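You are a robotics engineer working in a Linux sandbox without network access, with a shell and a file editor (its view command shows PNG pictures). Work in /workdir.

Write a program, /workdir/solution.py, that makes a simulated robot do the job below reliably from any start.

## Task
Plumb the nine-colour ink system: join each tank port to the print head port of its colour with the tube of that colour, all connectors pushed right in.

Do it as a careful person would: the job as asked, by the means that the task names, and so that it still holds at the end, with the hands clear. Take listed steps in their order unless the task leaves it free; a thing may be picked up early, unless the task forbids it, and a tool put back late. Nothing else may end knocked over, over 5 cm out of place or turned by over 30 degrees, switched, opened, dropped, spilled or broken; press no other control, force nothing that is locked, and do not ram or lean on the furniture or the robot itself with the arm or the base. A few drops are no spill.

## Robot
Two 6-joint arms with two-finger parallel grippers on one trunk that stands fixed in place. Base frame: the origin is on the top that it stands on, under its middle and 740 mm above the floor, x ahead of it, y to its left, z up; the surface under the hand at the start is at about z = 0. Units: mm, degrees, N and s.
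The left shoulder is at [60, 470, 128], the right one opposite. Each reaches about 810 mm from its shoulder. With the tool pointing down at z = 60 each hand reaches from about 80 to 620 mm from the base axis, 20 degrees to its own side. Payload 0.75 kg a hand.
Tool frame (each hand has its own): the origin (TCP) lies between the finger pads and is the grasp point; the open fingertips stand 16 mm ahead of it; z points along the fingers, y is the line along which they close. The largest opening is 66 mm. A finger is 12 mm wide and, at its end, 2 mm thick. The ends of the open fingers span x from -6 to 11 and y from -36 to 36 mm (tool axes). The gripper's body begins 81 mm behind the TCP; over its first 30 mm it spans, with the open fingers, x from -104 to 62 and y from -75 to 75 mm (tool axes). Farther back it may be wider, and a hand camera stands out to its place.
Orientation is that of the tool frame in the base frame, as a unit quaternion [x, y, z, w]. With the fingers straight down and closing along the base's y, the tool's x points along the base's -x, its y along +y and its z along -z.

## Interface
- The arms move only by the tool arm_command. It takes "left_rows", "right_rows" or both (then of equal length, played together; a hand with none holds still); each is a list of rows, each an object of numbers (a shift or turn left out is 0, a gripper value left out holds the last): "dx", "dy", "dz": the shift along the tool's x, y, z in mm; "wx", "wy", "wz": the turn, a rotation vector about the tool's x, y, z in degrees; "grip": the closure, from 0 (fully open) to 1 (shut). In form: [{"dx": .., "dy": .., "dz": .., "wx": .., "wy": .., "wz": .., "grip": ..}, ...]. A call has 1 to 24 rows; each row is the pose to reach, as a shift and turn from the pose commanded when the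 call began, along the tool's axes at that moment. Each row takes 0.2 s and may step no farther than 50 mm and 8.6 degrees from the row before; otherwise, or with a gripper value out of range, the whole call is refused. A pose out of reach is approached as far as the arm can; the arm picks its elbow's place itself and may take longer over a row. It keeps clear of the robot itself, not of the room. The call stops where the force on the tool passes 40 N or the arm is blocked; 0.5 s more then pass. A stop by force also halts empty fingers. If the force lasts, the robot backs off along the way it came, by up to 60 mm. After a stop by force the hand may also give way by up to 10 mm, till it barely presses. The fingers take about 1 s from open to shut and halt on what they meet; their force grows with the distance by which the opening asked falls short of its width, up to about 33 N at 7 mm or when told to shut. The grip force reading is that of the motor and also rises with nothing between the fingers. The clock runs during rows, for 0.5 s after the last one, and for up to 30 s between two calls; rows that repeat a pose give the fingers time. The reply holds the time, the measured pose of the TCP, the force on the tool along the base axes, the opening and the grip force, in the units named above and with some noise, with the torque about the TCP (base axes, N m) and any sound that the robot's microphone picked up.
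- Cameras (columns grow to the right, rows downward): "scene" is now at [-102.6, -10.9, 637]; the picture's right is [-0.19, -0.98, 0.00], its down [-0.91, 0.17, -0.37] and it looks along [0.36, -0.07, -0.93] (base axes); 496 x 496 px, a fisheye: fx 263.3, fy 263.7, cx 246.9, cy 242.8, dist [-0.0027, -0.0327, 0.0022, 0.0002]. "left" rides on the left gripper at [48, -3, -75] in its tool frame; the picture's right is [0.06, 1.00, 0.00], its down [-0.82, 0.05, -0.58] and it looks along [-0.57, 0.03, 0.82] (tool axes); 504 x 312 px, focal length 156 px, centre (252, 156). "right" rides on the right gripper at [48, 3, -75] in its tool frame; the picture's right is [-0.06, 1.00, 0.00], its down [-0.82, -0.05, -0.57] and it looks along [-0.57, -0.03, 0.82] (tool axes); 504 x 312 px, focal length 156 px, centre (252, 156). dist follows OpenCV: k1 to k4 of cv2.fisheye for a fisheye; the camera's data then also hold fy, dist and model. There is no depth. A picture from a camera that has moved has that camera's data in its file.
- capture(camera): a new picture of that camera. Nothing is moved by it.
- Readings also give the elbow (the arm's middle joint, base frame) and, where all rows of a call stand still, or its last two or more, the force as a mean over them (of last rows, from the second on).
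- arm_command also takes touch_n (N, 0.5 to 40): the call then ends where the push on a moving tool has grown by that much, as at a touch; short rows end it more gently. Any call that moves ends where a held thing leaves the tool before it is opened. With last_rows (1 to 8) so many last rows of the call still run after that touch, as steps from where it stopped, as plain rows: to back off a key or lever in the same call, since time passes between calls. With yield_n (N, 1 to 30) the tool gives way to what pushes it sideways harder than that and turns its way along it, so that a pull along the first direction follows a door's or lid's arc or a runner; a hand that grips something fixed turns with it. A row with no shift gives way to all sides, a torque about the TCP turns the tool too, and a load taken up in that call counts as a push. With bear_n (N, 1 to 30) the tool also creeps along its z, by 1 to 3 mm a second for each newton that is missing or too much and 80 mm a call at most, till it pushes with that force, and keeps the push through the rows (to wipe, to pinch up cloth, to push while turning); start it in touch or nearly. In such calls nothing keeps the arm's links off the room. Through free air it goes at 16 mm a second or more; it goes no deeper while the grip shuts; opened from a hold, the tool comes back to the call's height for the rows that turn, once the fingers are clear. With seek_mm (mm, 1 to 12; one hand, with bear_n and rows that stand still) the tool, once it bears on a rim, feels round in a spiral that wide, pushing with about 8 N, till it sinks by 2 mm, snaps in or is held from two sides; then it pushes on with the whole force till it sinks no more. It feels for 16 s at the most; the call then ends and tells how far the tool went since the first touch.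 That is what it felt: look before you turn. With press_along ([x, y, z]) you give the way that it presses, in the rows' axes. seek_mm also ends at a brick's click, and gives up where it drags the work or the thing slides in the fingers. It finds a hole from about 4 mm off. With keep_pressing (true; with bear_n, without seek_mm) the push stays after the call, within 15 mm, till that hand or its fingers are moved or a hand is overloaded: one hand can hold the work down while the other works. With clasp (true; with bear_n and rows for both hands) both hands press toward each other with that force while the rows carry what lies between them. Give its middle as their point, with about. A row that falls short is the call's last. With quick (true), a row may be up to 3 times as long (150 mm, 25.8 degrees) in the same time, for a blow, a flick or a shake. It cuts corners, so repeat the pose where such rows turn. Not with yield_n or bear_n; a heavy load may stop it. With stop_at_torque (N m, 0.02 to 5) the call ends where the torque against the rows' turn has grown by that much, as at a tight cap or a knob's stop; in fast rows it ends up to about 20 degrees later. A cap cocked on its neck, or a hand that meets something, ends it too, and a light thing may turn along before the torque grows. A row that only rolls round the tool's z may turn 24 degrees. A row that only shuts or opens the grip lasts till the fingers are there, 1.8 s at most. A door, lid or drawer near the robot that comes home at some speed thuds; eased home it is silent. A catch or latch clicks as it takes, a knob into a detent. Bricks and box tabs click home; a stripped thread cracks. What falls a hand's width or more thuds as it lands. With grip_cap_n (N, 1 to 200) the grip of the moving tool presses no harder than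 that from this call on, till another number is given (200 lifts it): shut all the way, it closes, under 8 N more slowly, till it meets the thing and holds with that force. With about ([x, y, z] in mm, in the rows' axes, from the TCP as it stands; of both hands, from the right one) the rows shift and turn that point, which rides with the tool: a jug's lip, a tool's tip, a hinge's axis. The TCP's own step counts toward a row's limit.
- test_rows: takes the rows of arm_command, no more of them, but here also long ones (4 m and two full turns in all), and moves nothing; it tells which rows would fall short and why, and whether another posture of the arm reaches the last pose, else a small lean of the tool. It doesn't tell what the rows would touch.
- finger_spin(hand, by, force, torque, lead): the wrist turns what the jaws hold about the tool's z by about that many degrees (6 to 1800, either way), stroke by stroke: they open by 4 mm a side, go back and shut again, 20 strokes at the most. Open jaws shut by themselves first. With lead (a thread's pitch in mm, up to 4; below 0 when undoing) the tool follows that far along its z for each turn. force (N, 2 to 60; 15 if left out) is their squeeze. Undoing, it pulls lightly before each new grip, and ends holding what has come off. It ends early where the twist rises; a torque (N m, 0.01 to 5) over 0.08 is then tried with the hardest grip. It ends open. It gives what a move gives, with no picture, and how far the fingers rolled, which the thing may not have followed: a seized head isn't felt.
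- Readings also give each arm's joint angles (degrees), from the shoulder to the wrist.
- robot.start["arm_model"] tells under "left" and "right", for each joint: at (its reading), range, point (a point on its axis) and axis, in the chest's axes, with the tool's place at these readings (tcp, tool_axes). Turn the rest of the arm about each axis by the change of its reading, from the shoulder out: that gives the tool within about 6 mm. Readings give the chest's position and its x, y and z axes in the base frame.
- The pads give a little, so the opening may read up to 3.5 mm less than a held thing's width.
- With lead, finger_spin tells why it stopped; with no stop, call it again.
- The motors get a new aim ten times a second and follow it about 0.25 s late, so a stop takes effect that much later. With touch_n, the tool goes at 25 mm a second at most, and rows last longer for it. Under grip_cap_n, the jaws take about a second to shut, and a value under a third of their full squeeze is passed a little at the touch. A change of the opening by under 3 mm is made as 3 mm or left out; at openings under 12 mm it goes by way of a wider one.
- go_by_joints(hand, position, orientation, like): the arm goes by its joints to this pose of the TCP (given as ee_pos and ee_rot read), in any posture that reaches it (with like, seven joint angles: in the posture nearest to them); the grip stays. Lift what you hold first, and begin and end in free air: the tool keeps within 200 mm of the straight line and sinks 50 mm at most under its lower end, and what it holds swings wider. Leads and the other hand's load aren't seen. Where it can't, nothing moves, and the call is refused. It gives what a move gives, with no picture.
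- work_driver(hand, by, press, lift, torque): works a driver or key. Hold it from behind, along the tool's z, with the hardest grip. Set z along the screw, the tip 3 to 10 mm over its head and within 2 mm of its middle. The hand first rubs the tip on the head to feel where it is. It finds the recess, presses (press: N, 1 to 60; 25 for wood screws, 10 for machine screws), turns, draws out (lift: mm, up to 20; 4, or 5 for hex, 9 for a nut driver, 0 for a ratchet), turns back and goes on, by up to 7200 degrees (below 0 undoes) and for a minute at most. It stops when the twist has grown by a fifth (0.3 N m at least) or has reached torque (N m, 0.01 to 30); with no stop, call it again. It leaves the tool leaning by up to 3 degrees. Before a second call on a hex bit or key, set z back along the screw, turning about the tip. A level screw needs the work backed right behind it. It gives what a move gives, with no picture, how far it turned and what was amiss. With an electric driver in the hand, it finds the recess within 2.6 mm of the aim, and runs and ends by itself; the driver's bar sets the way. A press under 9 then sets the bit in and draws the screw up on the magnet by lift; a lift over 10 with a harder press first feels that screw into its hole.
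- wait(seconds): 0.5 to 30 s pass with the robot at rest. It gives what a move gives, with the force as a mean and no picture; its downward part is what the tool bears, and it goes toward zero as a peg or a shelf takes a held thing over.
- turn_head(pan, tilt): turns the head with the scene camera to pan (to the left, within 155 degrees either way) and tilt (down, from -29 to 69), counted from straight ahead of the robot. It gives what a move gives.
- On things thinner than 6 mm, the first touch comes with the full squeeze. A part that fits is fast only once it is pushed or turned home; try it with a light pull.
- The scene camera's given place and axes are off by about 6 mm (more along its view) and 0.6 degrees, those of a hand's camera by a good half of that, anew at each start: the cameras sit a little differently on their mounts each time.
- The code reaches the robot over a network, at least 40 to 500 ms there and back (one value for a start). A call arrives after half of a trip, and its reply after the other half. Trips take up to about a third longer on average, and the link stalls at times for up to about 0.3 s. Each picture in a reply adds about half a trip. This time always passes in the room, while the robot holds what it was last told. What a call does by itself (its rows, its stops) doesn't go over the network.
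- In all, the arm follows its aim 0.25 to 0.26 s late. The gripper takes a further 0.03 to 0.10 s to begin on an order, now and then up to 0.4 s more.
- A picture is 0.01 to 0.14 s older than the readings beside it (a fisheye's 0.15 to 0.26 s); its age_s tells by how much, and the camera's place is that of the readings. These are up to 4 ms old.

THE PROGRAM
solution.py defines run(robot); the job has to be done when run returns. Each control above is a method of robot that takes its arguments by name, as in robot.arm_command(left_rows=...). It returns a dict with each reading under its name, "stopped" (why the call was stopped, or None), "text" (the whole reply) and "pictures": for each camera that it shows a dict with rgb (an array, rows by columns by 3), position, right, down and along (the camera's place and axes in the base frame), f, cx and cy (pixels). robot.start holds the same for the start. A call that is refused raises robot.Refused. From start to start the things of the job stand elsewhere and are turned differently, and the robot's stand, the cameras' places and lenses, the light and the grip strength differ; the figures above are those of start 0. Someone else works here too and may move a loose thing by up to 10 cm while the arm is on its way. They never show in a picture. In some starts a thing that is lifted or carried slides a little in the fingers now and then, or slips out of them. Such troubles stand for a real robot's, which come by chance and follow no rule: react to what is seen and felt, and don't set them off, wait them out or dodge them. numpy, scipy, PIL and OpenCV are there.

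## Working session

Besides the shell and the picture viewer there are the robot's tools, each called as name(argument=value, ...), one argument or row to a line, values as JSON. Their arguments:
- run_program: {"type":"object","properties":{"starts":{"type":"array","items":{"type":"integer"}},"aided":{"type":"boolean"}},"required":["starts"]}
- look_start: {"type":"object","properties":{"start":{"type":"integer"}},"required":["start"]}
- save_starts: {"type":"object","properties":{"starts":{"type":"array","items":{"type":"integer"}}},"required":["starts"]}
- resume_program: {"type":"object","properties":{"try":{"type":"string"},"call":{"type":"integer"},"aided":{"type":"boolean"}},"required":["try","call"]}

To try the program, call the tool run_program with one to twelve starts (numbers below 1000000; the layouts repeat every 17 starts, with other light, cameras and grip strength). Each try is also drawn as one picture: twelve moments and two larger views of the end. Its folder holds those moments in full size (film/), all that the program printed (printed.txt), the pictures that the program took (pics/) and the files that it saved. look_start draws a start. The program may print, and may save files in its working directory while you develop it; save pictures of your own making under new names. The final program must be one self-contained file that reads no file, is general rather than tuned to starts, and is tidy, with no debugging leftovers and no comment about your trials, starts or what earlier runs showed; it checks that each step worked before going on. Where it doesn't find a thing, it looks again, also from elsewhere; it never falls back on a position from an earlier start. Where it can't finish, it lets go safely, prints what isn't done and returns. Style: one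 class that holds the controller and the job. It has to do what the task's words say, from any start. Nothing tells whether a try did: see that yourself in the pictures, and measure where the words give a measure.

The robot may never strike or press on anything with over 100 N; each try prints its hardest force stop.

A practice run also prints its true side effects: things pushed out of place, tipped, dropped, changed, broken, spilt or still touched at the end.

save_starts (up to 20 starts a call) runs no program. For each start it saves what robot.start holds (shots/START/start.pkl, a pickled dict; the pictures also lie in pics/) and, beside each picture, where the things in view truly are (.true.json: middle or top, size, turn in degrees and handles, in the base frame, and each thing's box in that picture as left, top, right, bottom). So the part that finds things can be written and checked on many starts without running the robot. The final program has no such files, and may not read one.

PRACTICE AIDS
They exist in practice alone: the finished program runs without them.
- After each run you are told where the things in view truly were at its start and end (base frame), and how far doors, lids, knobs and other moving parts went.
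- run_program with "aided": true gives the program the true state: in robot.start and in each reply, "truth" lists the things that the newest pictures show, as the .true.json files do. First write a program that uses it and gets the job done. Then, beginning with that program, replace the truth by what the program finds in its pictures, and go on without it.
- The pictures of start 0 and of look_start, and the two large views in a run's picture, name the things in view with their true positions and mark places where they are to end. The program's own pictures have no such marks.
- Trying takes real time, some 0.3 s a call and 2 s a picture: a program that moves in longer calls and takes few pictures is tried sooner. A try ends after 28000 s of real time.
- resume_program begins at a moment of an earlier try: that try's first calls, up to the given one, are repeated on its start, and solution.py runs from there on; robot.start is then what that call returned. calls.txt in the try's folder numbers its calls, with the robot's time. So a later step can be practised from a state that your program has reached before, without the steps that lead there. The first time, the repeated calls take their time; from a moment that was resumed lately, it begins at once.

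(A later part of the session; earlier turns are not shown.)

```bash
cd /workdir/dev; cat src/60_plug.py src/20_move.py; cat dbg.py full.py build.py s.py vw.py fv.py cv.py
```

```text
    # ---------------------------------------------------------------- plugging in

    @staticmethod
    def held_points(held, points, change=None):
        """Points of the held connector in the tool's frame. A change is its shift along,
        across and up, and the degrees by which its pin points up and to the left."""
        change = (held.change if change is None else change)[..., None, :]
        along, across, up = np.moveaxis(np.asarray(points, float) + [4.5, 0, 0], -1, 0)
        pitch, yaw = np.radians(change[..., 3]), np.radians(change[..., 4])
        local = np.stack([along * np.cos(pitch) - up * np.sin(pitch) - 4.5, across + along * yaw,
                          along * np.sin(pitch) + up * np.cos(pitch)], -1) + change[..., :3]
        return held.seat[0] + local @ held.seat[1].T

    def measure_held(self, view):
        """Finds how the connector sits in the fingers from its pin and the outline of its rear."""
        arm, held = view.arm, view.arm.held
        tool = self.true_chain(arm, view.q)
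        camera = tool[1].T @ (view.pose[0] - tool[0]), tool[1].T @ view.pose[1]
        logs = np.log(cv2.GaussianBlur(view.image, (0, 0), .6) + 6)
        lacking = np.log(1.1 / RGB[held.ink])
        white = logs @ (lacking / lacking.sum()).astype(np.float32)
        pin = np.r_[grid([0], [-1.2, 0, 1.2], [0]), grid([0], [-1.2, 1.2], [-2.6, 2.6]),
                    grid([0], [-3.8, 3.8], [0])] + [12.3, 0, 4.3]
        angles = np.radians(np.r_[np.linspace(-60, -10, 5), np.linspace(190, 240, 5)])
        rim = np.c_[0 * angles, np.cos(angles), np.sin(angles)]
        at = lambda image, points, changes: sample(
            image, project(view, self.held_points(held, points, changes), camera))

        def evidence(changes):
            levels = at(white, pin, changes)[..., 0]
            inner, outer = (at(logs, rim * radius - [14.3, 0, 0], changes) for radius in (5.2, 7.3))
            edge = np.linalg.norm(outer - inner, axis=-1)
            return levels[:, :3].mean(1) - levels[:, 3:].mean(1), np.sqrt(edge).mean(1)

        spread = np.array([2.5, .5, .5, 1.5, 1.5])

        def score(changes):
            blob, edge = evidence(changes)
            return 30 * np.log(np.maximum(blob, 0) + .1) + 30 * np.log(edge) - 2 * np.log1p((changes / spread) ** 2 / 3).sum(1)

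        held.change = self.search(score, spread * [1, 1.5, 2, 2, 1], 9)
        held.evidence = [value[0] for value in evidence(held.change[None])]

    def measure_port(self, view, ink):
        """The true middle of a port, where the picture shows its dark hole in a light ring."""
        place, axes = self.port(view.arm, ink)
        angles = np.linspace(0, 2 * np.pi, 20, endpoint=False)
        circle = np.c_[0 * angles, np.cos(angles), np.sin(angles)]
        logs = np.log(cv2.GaussianBlur(view.image.mean(-1), (0, 0), .6) + 10)

        def score(shifts):
            middles = np.c_[0 * shifts[:, 0], shifts][:, None]
            ring, hole = (sample(logs, project(view, place + (middles + circle * radius) @ axes.T))[..., 0]
                          for radius in (3.5, 2.1))
            return np.tanh(ring - hole).mean(1)

        shifts = grid(*[np.arange(-4, 4.1, .4)] * 2)
        shift = shifts[score(shifts).argmax()]
        shift = shift + self.search(lambda trials: score(shift + trials), [.3, .3], 3)
        self.hole = shift, score(shift[None])[0]
        return place + axes @ [0, *shift] if score(shift[None])[0] > .25 and np.abs(shift).max() < 2.5 else place

    def tip_at(self, arm, port):
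        """Where the held pin's tip is in a port's frame."""
        place, axes = self.tool(arm)
        return (place + axes @ self.held_points(arm.held, [[TIP, 0, 0]])[0] - port.place) @ port.axes

    def facing(self, arm, port, depth, side=0, up=0):
        """The tool's pose that puts the pin's tip at a place in a port's frame."""
        axes = port.axes @ posture(0, np.clip(TILT - arm.held.change[3], 15, 34), port.lean)
        tip = self.held_points(arm.held, [[TIP, 0, 0]])[0]
        return port.place + port.axes @ [depth, side, up] - axes @ tip, axes

    def take_aim(self, arm, port):
        """Looks at the pin and the port from close by."""
        self.glide(arm, self.facing(arm, port, -14))
        self.check_hold(arm)
        view = self.look(arm)
        self.sight_panel(view, NAMES[arm.held.ink], (1.5, .7))
        self.measure_held(view)
        port.place = self.measure_port(view, arm.held.ink)

    def feel_depth(self, arm, port):
        """Touches the panel above the port with the pin. That tells how far the pin is from the
        camera, which no picture can."""
        self.glide(arm, self.facing(arm, port, -12, up=11))
        for depth in np.arange(-9, 10, 1.5):
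            self.move(arm, self.facing(arm, port, depth, up=11))
            reached = self.tip_at(arm, port)[0]
            self.note('feel', depth, self.tip_at(arm, port), arm.force)
            if depth - reached > 1.8:
                break
        self.move(arm, self.facing(arm, port, reached - 23, up=5))
        if abs(reached) > 5.5:
            self.note('felt', '%.1f' % reached)
            raise Setback('its connector sits badly in the fingers')
        middle, lie = arm.held.seat
        ray = self.held_points(arm.held, [[TIP, 0, 0]])[0] - arm.mount[0]
        arm.held.seat, arm.held.sure = (middle - ray / (ray @ lie[:, 0]) * (reached - .3), lie), True
        self.note('felt', '%.1f' % reached)
        self.move(arm, self.facing(arm, port, -21))

    def press(self, arm, port, forces):
        """Pushes along the port with growing forces, till the connector snaps in."""
        across = self.tip_at(arm, port)[1:]
        for force in forces:
            if arm.snapped:
                break
            pose = self.facing(arm, port, self.tip_at(arm, port)[0] + 1, *across)
            reply = self.push(arm, pose, force * port.axes[:, 0])
            self.note('push', force, self.tip_at(arm, port), arm.force, arm.snapped)
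            if reply['stopped'] or self.tip_at(arm, port)[0] > 15:
                break

    def insert(self, arm, port, side, up, most):
        """Sets the pin into the hole and, if it enters, pushes with up to most newtons."""
        self.glide(arm, self.facing(arm, port, -7.5, side, up))
        for depth in (-4, -2.5):
            miss = self.glide(arm, self.facing(arm, port, depth, side, up)) @ port.axes
            self.note('before', self.tip_at(arm, port))
            if np.linalg.norm(miss[1:]) < .6 or miss[0] > 1.6:
                break
        self.move(arm, self.facing(arm, port, 2, side, up))
        self.note('tap', self.tip_at(arm, port), arm.force)
        depths = [self.tip_at(arm, port)[0]]
        for force in (6, 11):
            self.press(arm, port, [force])
            depths.append(self.tip_at(arm, port)[0])
        if min(depths[1] + .9, depths[0] + 2.5) < depths[2] < 15:
            self.press(arm, port, range(15, most + 1, 4))
        self.relax(arm)

    def approach(self, arm, ink):
        """A port, with the least lean of the hand at which the arm can push into it."""
        place, axes = self.port(arm, ink)
        port = SimpleNamespace(place=place, axes=axes, lean=0)
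        while abs(port.lean) < 45 and not self.reaches(arm, self.facing(arm, port, 22, up=5)):
            port.lean -= 5 * arm.side
        port.slant = axes @ posture(0, 0, port.lean)[:, 2]
        return port

    def leave(self, arm, port):
        """Opens just enough to clear the connector and its neighbours, and lifts the hand away."""
        arm.held = None
        self.set_grip(arm, SNUG + 1)
        place, axes = self.tool(arm)
        self.move(arm, *((place - rise * port.slant - back * port.axes[:, 0], axes)
                         for rise, back in ((25, 4), (65, 20))), hold=0)

    def plug(self, arm, ink):
        """Carries the held connector to its port, pushes it home and lets go of it."""
        port = self.approach(arm, ink)
        self.travel(arm, self.facing(arm, port, -32, up=25), self.facing(arm, port, -32))
        self.glide(arm, self.facing(arm, port, -23), gain=1)
        aside = 1.3 * yawed(self.random.uniform(0, 360))[:2, 0]
        arm.snapped = False
        for attempt, offset in enumerate((0, 0, 1, -1)):
            trim = arm.trim
            self.take_aim(arm, port)
            if not arm.held.sure or attempt == 0 and (np.abs(arm.held.change) > [5, 2, 2, 4, 4]).any():
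                self.feel_depth(arm, port)
                self.take_aim(arm, port)
            slid = arm.held.change[0] + (arm.held.seat[0] - self.seat()[0]) @ arm.held.seat[1][:, 0]
            if slid < -6 or (np.abs(arm.held.change) > [9, 4, 3, 10, 9]).any():
                raise Setback('its connector sits badly in the fingers')
            self.insert(arm, port, *(offset * aside), 31 if attempt else 23)
            if arm.snapped:
                arm.plugged.add(ink)
                self.note('plugged')
                self.leave(arm, port)
                return
            arm.trim, arm.held.sure = trim, attempt > 0
            self.move(arm, self.facing(arm, port, -23))
        raise Setback('its pin does not go into the port')

    def reseat(self, arm, ink):
        """Takes hold of whatever is in a port and pushes it. Tells whether the port was found empty,
        or its connector loose."""
        arm.held, arm.snapped = SimpleNamespace(), False
        self.hold(arm, ink)
        port = self.approach(arm, ink)
        pose = self.facing(arm, port, 7)
        over = lambda rise: (pose[0] - rise * port.slant, pose[1])
        try:
            self.travel(arm, over(60), grip=SNUG + 1)
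            self.glide(arm, over(35), over(22), gain=1)
            self.glide(arm, pose)
            self.set_grip(arm, 0)
            self.note('reseat', NAMES[ink], arm.width)
            if arm.width < 9:
                if ink in arm.plugged:
                    arm.plugged.remove(ink)
                    arm.known[ink] = lying(*(port.place - 60 * port.axes[:, 0])[:2], arm.panel.guess[2])
                return True
            self.press(arm, port, (11, 17, 23))
            self.relax(arm)
            arm.plugged.add(ink)
            return arm.snapped
        finally:
            self.leave(arm, port)

    def note(self, *words):
        pass
    # ---------------------------------------------------------------- motion

    def lag(self, arm, q, way):
        """How far the command has to lead joints that move in the directions way."""
        place, axes, jacobian = self.chain(arm, q)
        reach = np.linalg.norm((place - 200 * axes[:, 2] - arm.points[0])[:2]) / 400
        weight = np.array([0, -1.2 * reach, -.35, jacobian[2, 3] / 600, jacobian[2, 4] / 600, 0])
        friction = np.array([.13, .55 * reach + .47, .41, .1, .17, .12])
        return np.radians(weight + friction * way)

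    @staticmethod
    def between(start, end, step, angle):
        """Poses along the straight way to end, at most step mm and angle degrees apart."""
        shift, spin = end[0] - start[0], turn_of(end[1] @ start[1].T)
        count = int(max(np.linalg.norm(shift) / step, np.degrees(np.linalg.norm(spin)) / angle)) + 1
        return [(start[0] + shift * t, turn(spin * t) @ start[1])
                for t in np.arange(1, count + 1) / count]

    @staticmethod
    def rows(arm, poses, grip=None):
        """Nominal poses as shifts and turns from the pose that was commanded last."""
        place, axes = arm.aim
        rows = []
        for pose in poses:
            values = np.r_[axes.T @ (pose[0] - place), np.degrees(turn_of(axes.T @ pose[1]))]
            rows.append(dict(zip(('dx', 'dy', 'dz', 'wx', 'wy', 'wz'), values.tolist())))
            if grip is not None:
                rows[-1]['grip'] = float(np.clip(1 - grip / 65.5, 0, 1))
        return rows

    def command(self, arm, poses, grip=None):
        try:
            reply = self.robot.arm_command(**{arm.name + '_rows': self.rows(arm, poses, grip)})
        except self.robot.Refused as refusal:
            arm.plan, arm.anchored = arm.q, False
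            raise Setback('a move was refused') from refusal
        self.take_readings(arm, reply)
        arm.aim = poses[-1]
        if reply['stopped'] or 'out of reach' in reply['text']:
            arm.anchored = False
        if reply['stopped']:
            arm.plan, arm.way = arm.q, np.zeros(6)
            arm.aim = self.chain(arm, arm.q + self.lag(arm, arm.q, arm.way))[:2]
            if arm.held and 'left the tool' in reply['text']:
                raise Setback('it slipped out of the fingers')
        return reply

    def play(self, arm, aims, grip=None, hold=2):
        """Commands a series of joint angles, and holds the last so that the arm settles."""
        poses = [arm.aim]
        for aim in aims:
            poses += self.between(poses[-1], self.chain(arm, aim)[:2], 49, 8.4)
        poses += poses[-1:] * hold
        for first in range(1, len(poses), 24):
            reply = self.command(arm, poses[first:first + 24], grip)
            if reply['stopped']:
                break
        return reply

    def move(self, arm, *poses, grip=None, hold=2):
        """Moves the tool through true poses, leading each joint by its friction and weight."""
        q, way, pose, aims = arm.plan, arm.way, self.true_chain(arm, arm.plan)[:2], []
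        for goal in poses:
            for pose in self.between(pose, (goal[0] + arm.trim, goal[1]), 38, 7.2):
                target, miss = self.solve(arm, pose, q)
                if miss > 60:
                    raise Setback('a pose is out of reach')
                way = np.where(np.abs(target - q) > np.radians(.02), np.sign(target - q), way)
                q = target
                aims.append(q + self.lag(arm, q, way))
        arm.plan, arm.way = q, way
        return self.play(arm, aims, grip, hold)

    def glide(self, arm, *poses, gain=.6, grip=None):
        """A step of a straight approach. What it misses by is returned, and made up for next time."""
        self.move(arm, *poses, grip=grip)
        miss = poses[-1][0] - self.tool(arm)[0]
        arm.trim = np.clip(arm.trim + gain * miss, -4, 4)
        return miss

    def travel(self, arm, pose, *further, grip=None):
        """Goes to a pose by a way that passes high over the tubes."""
        arm.trim = np.zeros(3)
        high = lambda end: raised(end, max(0, 95 - end[0][2]))
        if not arm.anchored:
            self.move(arm, high(self.tool(arm)))
            self.anchor(arm, self.chain(arm, arm.q)[:2])
        route = [high(self.true_chain(arm, arm.plan)[:2]), high(pose)]
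        if any(map(self.hits_panel, self.between(*route, 20, 10)[:-1])):
            route[1:1] = [(place - [50, 0, 0], axes) for place, axes in route]
        change = self.solve(arm, pose, arm.neutral)[0] - arm.plan
        if abs(change[5] - change[0]) > 2.8:  # the short way round would end at the wrist's stop
            half = len(route) // 2
            route.insert(half, ((route[half - 1][0] + route[half][0]) / 2, posture(0, TILT)))
        if self.move(arm, *route, pose, *further, grip=grip)['stopped']:
            raise Setback('the hand met something on its way')

    def anchor(self, arm, pose):
        """Commands a pose outright, since after a stop the last command is only roughly known."""
        with suppress(self.robot.Refused):
            self.take_readings(arm, self.robot.go_by_joints(
                hand=arm.name, position=pose[0].tolist(),
                orientation=Rotation.from_matrix(pose[1]).as_quat().tolist()))
            arm.aim, arm.plan, arm.way, arm.anchored = pose, arm.q, np.zeros(6), True

    def push(self, arm, pose, force):
        """Holds the tool at a pose and winds up the soft joints so that it exerts a force."""
        arm.plan = self.solve(arm, pose, arm.plan)[0]
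        windup = force @ self.chain(arm, arm.plan)[2][:3] / STIFFNESS
        return self.play(arm, [arm.plan + self.lag(arm, arm.plan, arm.way) + windup], hold=3)

    def relax(self, arm):
        """Lets the arm rest where it is, pressing on nothing."""
        arm.plan, arm.way = arm.q, np.zeros(6)
        self.play(arm, [arm.q + self.lag(arm, arm.q, arm.way)], hold=0)

    def set_grip(self, arm, width):
        if self.command(arm, [arm.aim], width)['stopped']:  # a stop halts the fingers, too
            self.command(arm, [arm.aim], width)

import pickle, time, traceback, copy
np.set_printoptions(precision=1, suppress=True, linewidth=220)
def say(*a): print(*a, file=open('notes.txt', 'a'))
class Spy:
    def __init__(s, robot):
        s.r = robot; s.start = robot.start; s.Refused = robot.Refused; s.n = 0; s.last = robot.start; s.truth = robot.start.get('truth')
    def __getattr__(s, name):
        def f(**kw):
            t = time.time(); r = getattr(s.r, name)(**kw); s.n += 1
            if 'clock' in r: s.last = r
            if r.get('truth'): s.truth = r['truth']
            o = {k: (len(v) if 'rows' in k else v) for k, v in kw.items()}
            extra = ' | '.join(l for l in r['text'].split('\n') if not l.startswith(('clock', 'left_', 'right_', 'stops so far', 'chest', 'head pan', 'truth', 'left joints', 'right joints'))) if name != 'capture' else ''
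            say('#%d' % s.n, name, o, 't', r.get('clock'), 'real %.1f' % (time.time()-t), extra[:400])
            if extra and name == 'arm_command' and extra != 'heard: snap': say('>', s.n, 'TEXT', extra[:300])
            return r
        return f
class Dev(InkPlumber):
    def __init__(s, robot, path=None):
        s.kept = []; s.stage = ''; s.ink = None
        if path: s.robot = Spy(robot); s.restore('/workdir/runs/'+path)
        else: super().__init__(Spy(robot))
    def command(s, arm, aims, grip=None, **kw):
        q0 = arm.q; r = super().command(arm, aims, grip, **kw)
        rec = dict(n=s.robot.n, arm=arm.name, q0=q0, q=arm.q, aim=s.solve(arm, aims[-1], arm.q, s.chain)[0], rows=len(aims), t=r['clock'], stopped=r['stopped'], w=arm.width, stage=s.stage,
                   W=np.r_[r[arm.name+'_wrist_force'], r[arm.name+'_torque']], known=arm.anchored)
        pickle.dump(rec, open('rec.pkl', 'ab')); return r
    def note(s, *a): say('>', s.robot.n, *a)
    def move(s, arm, *poses, **kw):
        r = super().move(arm, *poses, **kw)
        p, R = s.tool(arm)
        say('   ', arm.name, 'at', p, 'err', p-poses[-1][0], np.degrees(turn_of(R@poses[-1][1].T)), 'F', arm.force, 'w', arm.width, 'way', arm.way.astype(int), 'trim', arm.trim)
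        return r
    def look(s, arm=None):
        v = super().look(arm)
        import sys
        a = arm and copy.deepcopy(SimpleNamespace(**{k: x for k, x in vars(arm).items() if k not in ('sightings', 'overview')}))
        s.kept.append(dict(vars(v), arm=a, image=cv2.imencode('.png', v.image.astype(np.uint8))[1], n=s.robot.n, tool=arm and s.tool(arm), truth=s.robot.truth, by=sys._getframe(1).f_code.co_name, ink=s.ink, stage=s.stage))
        return v
    def sight_panel(s, view, label, *a, **k):
        ok = super().sight_panel(view, label, *a, **k)
        if ok: f = view.arm.sightings[label]; say('    sight', f.support, f.change, view.arm.errors)
        else: s.note('sight failed')
        return ok
    def find_connector(s, view, ink, around, radius, *a, **k):
        c = super().find_connector(view, ink, around, radius, *a, **k)
        s.kept[-1].setdefault('found', []).append((ink, copy.deepcopy(c), around, radius))
        if s.stage: s.note('found', radius, c and '%.2f %d %d %d' % (c.score, *c.place[:2], c.yaw))
        return c
    def plan_grasp(s, *a, **k):
        o = super().plan_grasp(*a, **k)
        if s.stage and (o is None or o[:2] != [0, 0]): s.note('grasp', o)
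        return o
    def measure_held(s, view, *a, **k):
        r = super().measure_held(view, *a, **k); h = view.arm.held
        s.kept[-1]['held'] = copy.deepcopy(h); s.kept[-1]['pose'] = view.pose
        s.note('held', h.change, np.round(100*np.array(h.evidence)).astype(int)); return r
    def measure_port(s, view, ink):
        r = super().measure_port(view, ink); s.kept[-1]['port'] = (r, s.port(view.arm, ink)[1]); s.note('hole', s.hole[0], '%.2f' % s.hole[1]); return r
    def trace_tube(s, view, *a):
        r = super().trace_tube(view, *a); s.kept[-1]['path'] = r; return r
    def connect(s, arm, ink, *a, **k):
        s.dump(); s.ink = ink; s.stage = 'c'; s.note('=====', arm.name, NAMES[ink], 't', s.robot.last['clock'])
        r = super().connect(arm, ink, *a, **k); s.save(); s.stage = ''; return r
    def state(s): return {k: v for k, v in vars(s).items() if k not in ('robot', 'kept', 'overview')}
    def dump(s, name=None):
        keep = [a.overview for a in s.arms]
        for a in s.arms: a.overview = None
        pickle.dump((s.state(), s.robot.n), open('state%s.pkl' % (s.robot.n if name is None else name), 'wb'))
        for a, o in zip(s.arms, keep): a.overview = o
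    def restore(s, path):
        st, n = pickle.load(open(path, 'rb')); vars(s).update(st); s.robot.n = n
        for a in s.arms:
            vars(a).setdefault('serves', a.name)
        vars(s).setdefault('pops', []); vars(s).setdefault('troubles', {})
    def save(s): pickle.dump(s.kept, open('views.pkl', 'wb'))
    def finish(s): s.save(); s.dump('')
def guarded(d, f):
    try: f(d)
    except Exception: traceback.print_exc(); say(traceback.format_exc())
    d.finish()
def run(robot): guarded(Dev(robot), Dev.do_job)
import sys,glob
src=''.join(open(f).read() for f in sorted(glob.glob('/workdir/dev/src/*.py')))
open('/workdir/dev/core.py','w').write(src)
if len(sys.argv)>1:
    if sys.argv[1]=='final': open('/workdir/solution.py','w').write(src)
    else: open('/workdir/solution.py','w').write(src+'\n\n'+open('/workdir/dev/dbg.py').read()+'\n\n'+open(sys.argv[1]).read())
import sys,re,glob
# s.py glob [all] : one line per connection
allc=len(sys.argv)>2 and sys.argv[2]=='all'
for r in sorted(glob.glob('/workdir/runs/'+sys.argv[1]),key=lambda r:(r.split('_start')[0],int(r.split('start')[1]))):
    L=[l.strip()[2:] for l in open(r+'/notes.txt') if l.startswith('> ')]
    C=[];cur=None
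    for l in L:
        n,l=l.split(' ',1); l=re.sub(r'\s+',' ',l).replace('[ ','[').replace(' ]',']')
        if l.startswith('====='): w=l.split(); cur=dict(name=w[1][0].upper()+' '+w[2],n=n,ev=[],bad=False,ok=False,taps=0); C.append(cur); continue
        if cur is None:
            if not l.startswith('TEXT stops'): print('   pre',n,l[:100])
            continue
        ev=cur['ev']; w=l.split()
        if l.startswith('found'):
            if w[1]=='30': ev.append('@%s(%s)'%(n,' '.join(w[2:])))
            elif w[2]=='None' or float(w[2])<.6: ev.append('look(%s)'%' '.join(w[2:]))
        elif l.startswith('grasp'):
            g='g'+l[6:].replace(', 22]',']').replace(' ','').replace('.0','')
            if ev and ev[-1].startswith('@'): ev.append(g)
        elif l.startswith('closed'): ev.append('t%s'%w[w.index('table')+1]+('/'+w[3] if len(w)>5 and ev[-1].startswith(('g','d')) else '')+('' if 11.3<float(w[-2])<12.8 else ' w'+w[-2]))
        elif l.startswith('held'):
            v=re.findall(r'-?[\d.]+',l); ev.append('h(%s %s %s)'%(v[0],v[2],v[3]))
        elif l.startswith('hole'):
            if float(w[-1])<.25: ev.append('nohole')
        elif l.startswith('tap'): cur['taps']+=1; ev.append('tap'+re.findall(r'-?[\d.]+',l)[0])
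        elif l.startswith('push'):
            v=re.findall(r'-?[\d.]+',l)
            if l.endswith('True'): ev.append('SNAP%s:%s'%(v[0],v[1])); cur['ok']=True; cur['snap']=(float(v[0]),float(v[1]))
            elif v[0] in('11','27','32'): ev.append('p%s:%s'%(v[0],v[1]))
        elif l.startswith('SETBACK'): ev.append('!%s %s!'%(n,l[8:])); cur['bad']=True
        elif l.startswith('TEXT'):
            t=re.sub(r'stops so far: \d+, the hardest at \d+ N ?\|? ?','',l[5:]).replace('heard: snap','').strip(' |')
            if t: ev.append('<%s %s>'%(n,t[:70])); cur['bad']=True
        elif l.startswith('plugged'): cur['ok']=True; cur.setdefault('snap',(0,0))
        elif l.startswith(('before','lean','plan')): pass
        elif l.startswith('steps'):
            v=[float(x) for x in re.findall(r'-?[\d.]+',l)]
            if v[1] or v[0]>1: ev.append('st(%.1f %d)'%(v[0],v[1]))
        elif l.startswith('down'): cur['downs']=cur.get('downs',0)+1; ev.append('d%s:%s'%(w[1],w[2])) if float(w[2])>4.5 or w[1]!='0' else 0
        elif l.startswith(('feel ','sight failed')): pass
        elif l.startswith('felt'): ev.append('felt'+w[1]); cur['bad']=True
        else: ev.append('%s:%s'%(n,l[:80])); cur['bad']=True
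    good=[c for c in C if c['ok'] and not c['bad'] and c['taps']==1]
    done={c['name'] for c in C if c['ok']}
    print('##',r.split('/')[-1],'done',len(done),'clean',len(good),'snap depth',' '.join('%s%.1f'%(c['name'][0],c['snap'][1]) for c in good) if allc else '')
    for c in C:
        if c not in good or (len(sys.argv)>2 and sys.argv[2]=='full'): print(c['n'],c['name'],' '.join(c['ev']))
import sys,pickle,glob; sys.path.insert(0,'/workdir/dev')
from core import *
from sheet import sheet
np.set_printoptions(precision=1,suppress=True,linewidth=220)
def rundirs(g): return sorted(glob.glob('/workdir/runs/'+g))
def views(run):
    V=[SimpleNamespace(**v) for v in pickle.load(open(run+'/views.pkl','rb'))]
    for v in V: v.image=(cv2.imdecode(v.image,1) if v.image.ndim<3 else v.image).astype(np.float32)
    return V
def plumber(run):
    d=InkPlumber.__new__(InkPlumber)
    for f in sorted(glob.glob(run+'/state*.pkl'),key=lambda f:-int(f.split('state')[-1][:-4] or 1e6)):
        try: vars(d).update(pickle.load(open(f,'rb'))[0]); return d
        except EOFError: pass
def ortho(v,x0,x1,y0,y1,z=7,s=1):
    X,Y=np.meshgrid(np.arange(x1,x0,-1/s),np.arange(y1,y0,-1/s),indexing='ij')
    return sample(v.image,project(v,np.dstack([X,Y,X*0+z])))
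def bgr(i): return np.clip(i,0,255).astype(np.uint8)[...,::-1].copy()
def up(v): return bgr(v.image[::-1,::-1] if v.arm else v.image[60:372])

def recs(run):
    f=open(run+'/rec.pkl','rb'); R=[]
    while True:
        try: R.append(SimpleNamespace(**pickle.load(f)))
        except EOFError: return R
def bare(s=0):
    return InkPlumber(SimpleNamespace(start=pickle.load(open('/workdir/shots/%d/start.pkl'%s,'rb'))))
from vw import *
# fv.py cols scale run:n run:n-m ... : views with detections drawn
ims=[];L=[];cache={}
for a in sys.argv[3:]:
    r,n=a.split(':'); n=[int(x) for x in n.split('-')]; run=rundirs(r)[0]
    if run not in cache: cache[run]=pickle.load(open(run+'/views.pkl','rb'))
    for v in cache[run]:
        if not n[0]<=v['n']<=n[-1]: continue
        v=SimpleNamespace(**v); v.image=cv2.imdecode(v.image,1).astype(np.float32); S=float(sys.argv[2])
        im=cv2.resize(bgr(v.image),None,fx=S,fy=S,interpolation=cv2.INTER_CUBIC)
        for ink,c,around,rad in getattr(v,'found',[]):
            if c:
                P=project(v,c.place+np.array([[-22,-11,0],[10,-11,0],[22,0,0],[10,11,0],[-22,11,0]])@yawed(c.yaw).T)
                cv2.polylines(im,[np.rint((P+.5)*S).astype(np.int32)],True,(255,0,255),1)
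        im=im[::-1,::-1].copy() if v.arm else im[:int(312*S)]
        if v.arm: im=im[int(40*S):]
        ims.append(im); L.append('%s:%d %s'%(run.split('start')[1],v.n,NAMES[v.ink] if v.ink is not None else ''))
sheet(ims,'/workdir/pics/a.png',int(sys.argv[1]),1,L)
from vw import *
# cv.py cols scale run:n ... : ortho crop round the detection
ims=[];L=[];cache={}
for a in sys.argv[3:]:
    r,n=a.split(':'); n=int(n); run=rundirs(r)[0]
    if run not in cache: cache[run]=pickle.load(open(run+'/views.pkl','rb'))
    v=SimpleNamespace(**[v for v in cache[run] if v['n']==n][0]); v.image=cv2.imdecode(v.image,1).astype(np.float32); S=float(sys.argv[2])
    c=v.found[0][1]
    X,Y=np.meshgrid(np.arange(35,-45,-1/S),np.arange(35,-35,-1/S),indexing='ij')
    im=sample(v.image,project(v,c.place+np.dstack([X,Y,0*X])@yawed(c.yaw).T)); im=bgr(255*(im/np.percentile(im,99.5)).clip(0,1)**.8)
    cv2.rectangle(im,(int(28.5*S),int(28*S)),(int(41.5*S),int(53*S)),(255,0,255),1)
    ims.append(im); L.append('%s:%d %s %.2f'%(run.split('start')[1],n,NAMES[v.ink],c.score))
sheet(ims,'/workdir/pics/a.png',int(sys.argv[1]),1,L)
```

```bash
cd /workdir/dev; python3 s.py '025_start19' | cut -c1-900; python3 s.py '025_start22' | cut -c1-900
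```

```text
   pre 22 row [(4.44, '123456780'), (4.91, '012345678'), (4.61, '801234567')]
   pre 47 row [(4.38, '032648571'), (4.8, '103264857'), (4.51, '710326485')]
   pre 67 plan 2.27 0.23
## 025_start19 done 18 clean 15 snap depth 
174 R grey @180(0.89 350 -206 84) @183(0.57 349 -214 -96) 187:shift 42 [354.8 -175.2 -95.6] [0, 0] -0.1 [320. -260.] 189:tube [353.8 -175.1 -98.6] 0.70 t1.0 w2.5 @201(1.44 317 -265 -79) t1.5 h(-1.7 0.1 -0.) tap0.3 p11:4.4 SNAP19:10.3
428 L grey look(0.54 489 575 -96) look(0.57 523 582 -97) look(0.37 377 543 -115) look(0.35 249 545 -114) look(0.31 95 374 -144) look(0.33 339 547 -79) look(0.45 93 370 -85) @454(0.13 372 191 75) look(0.55 517 572 -100) look(0.34 378 544 7) look(0.36 248 545 -115) look(0.29 149 426 53) look(0.36 492 618 66) look(0.53 313 540 -154) 480:shift 178 [307. -19.3 95.6] [180, 0] 0.8 [280. 180.] 482:tube [310. -19. 101.6] 0.78 t0.9 w3.0 <489 heard: pop> look(0.35 204 547 172) look(0.49 154 503 94) look(0.31 96 374 -144) look(0.36 496 628 63) look(0.53 364 621 63) look(0.55 314 540 -154) @515(1.10 404 40 28) st(1.0 8) d8:1.3 t1.3/1.6 h(2.3 0.2 0.2) tap1.7 p11:5.5 SNAP19:11.9 541:reseat black 12.0 p11:7.5 552:reseat grey 0.0
585 R grey look(-0.03 477 -100 -153) look(-0.09 262 -98 -110) look(-0.06 258 -88 -109) look(0.12 365 128 -162) look(-0.02 275 -52 59) look(None) look(-0.37 247 -153 -108) look(-0.13 242 -160 -96) look(0.58 366 134 -79) look(-0.01 358 8 -84) 613:covered look(-0.24 446 -97 3) look(-0.15 295 -18 65) look(-0.07 274 -45 68) look(-0.17 379 -72 -64) look(0.22 270 -63 82) look(-1.28 472 -150 -36) look(-0.30 245 -159 -107) look(-0.14 246 -143 -116) look(0.31 395 263 -112) look(-0.04 356 15 -87) 639:covered look(-0.16 414 -90 88) look(-0.16 242 -153 76) look(-0.06 248 -123 -105) look(0.32 375 130 16) look(0.54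 396 133 21) look(0.01 274 -56 56) look(-1.19 454 -143 154) look(-0.25 250 -148 76) look(None) look(0.39 367 123 -77) look(0.01 314 35 78) 665:covered look(-0.22 414 -90 90) look(-0.13 244 -144 76) look(-0.06 256 -93 -108) look(0.04 363 128 -85) look(0.36 269 -64 81) look(None) look(-0.35 245
1228 R yellow @1235(1.35 113 -190 -100) g[0,-12] st(1.0 -8) d-8:2.6 t2.6/2.8 h(-1. -0.1 -1.4) tap0.4 p11:6.6 h(-2. 0.2 0.1) felt0.3 h(-1.8 0.2 0.1) tap1.3 p11:6. SNAP23:11.3
1318 R grey 1322:covered look(-0.17 457 -194 -58) look(-0.12 477 -197 144) look(None) look(0.37 385 130 -158) look(0.36 380 76 -76) look(-0.15 374 -63 -30) look(-0.24 464 -181 -29) look(None) look(None) look(0.55 449 255 76) look(0.56 401 262 -102) look(-0.03 301 4 -74) look(0.55 412 300 66) look(-0.24 470 -101 158) look(-0.05 475 -201 153) look(None) look(-0.00 362 124 -93) look(0.48 452 -82 2) look(-0.15 359 -50 133) look(-0.00 456 -177 151) look(None) look(None) look(0.57 449 255 76) look(0.53 400 260 -104) look(0.05 284 48 118) !1394 the hand cannot get at its connector! 1400:covered 1402:covered look(0.59 412 303 68) look(-0.20 336 -20 27) look(-0.16 399 -16 -63) look(None) look(0.47 468 -84 3) look(0.47 395 129 6) look(-0.09 360 -56 139) look(-0.20 458 -178 -37) look(None) look(None) look(0.57 448 251 76) look(0.42 372 116 -86) look(0.21 297 11 -78) look(-0.28 410 -62 -179) look(-0
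1565 R grey 1569:covered look(-0.02 471 -108 169) look(-0.08 397 -14 -63) look(None) look(0.40 383 129 -160) look(0.52 449 -82 2) look(-0.06 356 -48 134) look(-0.17 459 -179 154) look(None) look(None) look(0.36 372 122 -88) look(0.20 285 44 119) look(-0.26 336 -20 27) look(-0.16 479 -198 144) look(None) look(0.26 386 130 -156) look(0.48 453 -83 2) look(-0.08 358 -49 132) look(-0.51 447 -168 -65) look(None) look(None) look(0.37 372 117 -86) look(0.02 284 45 119) look(0.00 454 -100 -18) look(-0.16 477 -197 145) look(None) look(0.12 468 -85 7) look(0.49 395 129 9) look(-0.08 361 -58 138) look(-0.02 456 -177 152) look(None) look(None) look(0.57 449 256 76) look(0.39 372 117 -87) look(0.08 286 43 119) !1671 the hand cannot get at its connector! 1677:covered look(0.59 453 306 -73) look(-0.09 467 -101 160) look(-0.09 363 -55 -35) look(None) look(0.07 361 132 -98) look(0.45 447 -81 2) look(-0.07
   pre 22 row [(4.44, '123456780'), (4.87, '012345678'), (4.56, '801234567')]
   pre 47 row [(4.21, '032648571'), (4.63, '103264857'), (4.3, '710326485')]
   pre 59 plan 1.42 0.08
## 025_start22 done 18 clean 13 snap depth 
88 L teal @94(1.38 468 458 91) g[-8,-24] t3.2/4.5 h(-0.3 0.2 0.1) tap0.9 p11:3.5 h(-4. 0.2 0.5) felt-1.3 h(-4.7 0.2 0.2) tap1.1 p11:4.4 SNAP19:10.1
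306 R grey @312(0.39 364 -244 -93) 316:shift 42 [367.7 -207.4 -93.] [0, 0] -0.4 [320. -240.] 318:tube [366.2 -207.3 -96.] 0.75 t-0.4 w2.3 @330(-0.00 288 -241 94) 334:shift 42 [288.9 -224. -88.5] [0, 0] -0.4 [320. -260.] 336:tube [288.4 -224.1 -91.5] 0.44 t-0.1 w2.0 @348(0.93 311 -265 -62) t0.0 h(-1.4 -0.2 -0.8) tap-2.3 p11:1.8 <366 stopped in row 2 (right hand): the force on the tool passed its limit > h(-2.4 0.3 7.) felt3.7 h(-1.6 0.2 5.5) tap-3. p11:-3.6 h(1.7 -0.1 -2.) tap0.2 p11:4.1 p27:10.2 h(-2.6 0.2 1.5) nohole tap2.3 p11:7. p27:12.3 <423 stopped in row 3 (right hand): the force on the tool passed its limit > !425 its pin does not go into the port! @436(0.91 318 -258 54) @439(-0.08 314 -260 -139) look(0.13 348 -33 -121) look(0.15 259 -194 109) look(0.23 314 -197 110) 453:shift 50 [321.6 -222.2 -72.7] [0, 0] -0.3 [360. -300.] 455:tube [322.1 -222. -69.7] 0.66 t-0.1 w2.0 @467(0.32 3
592 R grey look(0.27 361 -64 93) @602(-0.09 270 -301 -62) look(0.26 363 -96 -87) 610:shift 74 [274. -236. -116.8] [0, 0] 0.1 [320. -300.] 612:tube [273.1 -235.6 -119.8] 0.80 t-0.2 w2.6 @624(-0.27 267 -299 -68) @628(0.91 269 -298 -60) @631(-0.47 255 -268 -110) @635(-0.67 263 -293 114) look(0.28 353 -86 -93) 643:shift 74 [269.8 -230.9 -113.] [0, 0] 0.1 [320. -300.] 645:tube [268.9 -230.5 -116.] 0.79 t0.2 w1.7 @657(-0.01 267 -303 -71) !657 the hand cannot get at its connector! @665(1.21 263 -293 124) t-0.3 h(-4.8 4.5 8.4) felt-1.8 h(5.5 -0. -4.7) tap1.6 p11:15.2 h(-1.9 0.3 8.8) felt8.0 !712 its connector sits badly in the fingers! look(0.46 221 -241 50) look(0.20 394 -73 -96) look(0.27 213 -251 -130) look(0.42 382 -173 -93) look(0.48 219 -240 26) look(0.40 216 -244 -140) look(0.10 285 4 84) look(0.35 233 -6 -84) look(0.15 236 -8 84) @745(-0.90 249 -262 -141) look(0.46 211 -249 -138) look(0.
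890 L yellow @897(1.40 177 327 99) t1.6 h(8.5 0.1 0.) felt-6.6 !914 its connector sits badly in the fingers! @923(1.38 343 347 61) t1.6 h(6.5 0.3 0.4) felt0.6 h(6.6 0.3 0.4) tap1.9 p11:7.1 SNAP15:11.3
1037 L orange @1046(1.35 231 449 89) g[0,6] t1.6/1.7 h(-1.1 4.5 0.5) felt-3.3 h(-2.7 4.9 0.9) !1071 its connector sits badly in the fingers! @1083(1.35 283 505 68) t1.8 h(4.7 0.2 -0.) tap1.9 p11:7.6 SNAP15:12.1
1164 L grey look(0.51 405 162 90) look(0.34 335 545 -81) look(0.36 390 543 -113) look(0.03 390 138 37) look(0.31 103 374 -144) 1188:covered look(0.36 514 543 5) look(0.35 386 542 -115) look(0.11 382 166 55) look(0.30 156 425 53) 1212:shift 42 [404.7 116.9 90.9] [0, 0] -0.0 [280. 260.] 1214:tube [405.2 116.9 90.9] 0.73 t1.9 w2.0 look(0.24 365 132 -8) look(0.37 514 543 6) @1230(0.42 247 265 -70) look(0.36 149 415 -77) look(0.36 511 542 2) look(0.36 149 415 -77) look(0.35 515 543 7) @1248(0.85 244 274 108) t1.3 h(2.2 0. -4.3) felt-5.0 h(2.7 0.2 -6.5) tap2.1 p11:7.8 h(2. 0.1 -0.6) felt7.7 !1296 its connector sits badly in the fingers! @1306(1.03 225 305 63) t1.3 h(1.5 0.3 2.6) tap2. p11:7.4 SNAP15:11.4
1328 R grey @1334(1.13 312 -82 -12) st(1.0 -8) d-8:0.6 t0.6/1.7 h(0.6 -0.2 -2.2) tap-3.3 p11:-2.7 h(0.5 0.1 0.3) felt-2.6 h(-0.5 0.2 1.8) tap0.4 p11:6. SNAP15:10.8
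```

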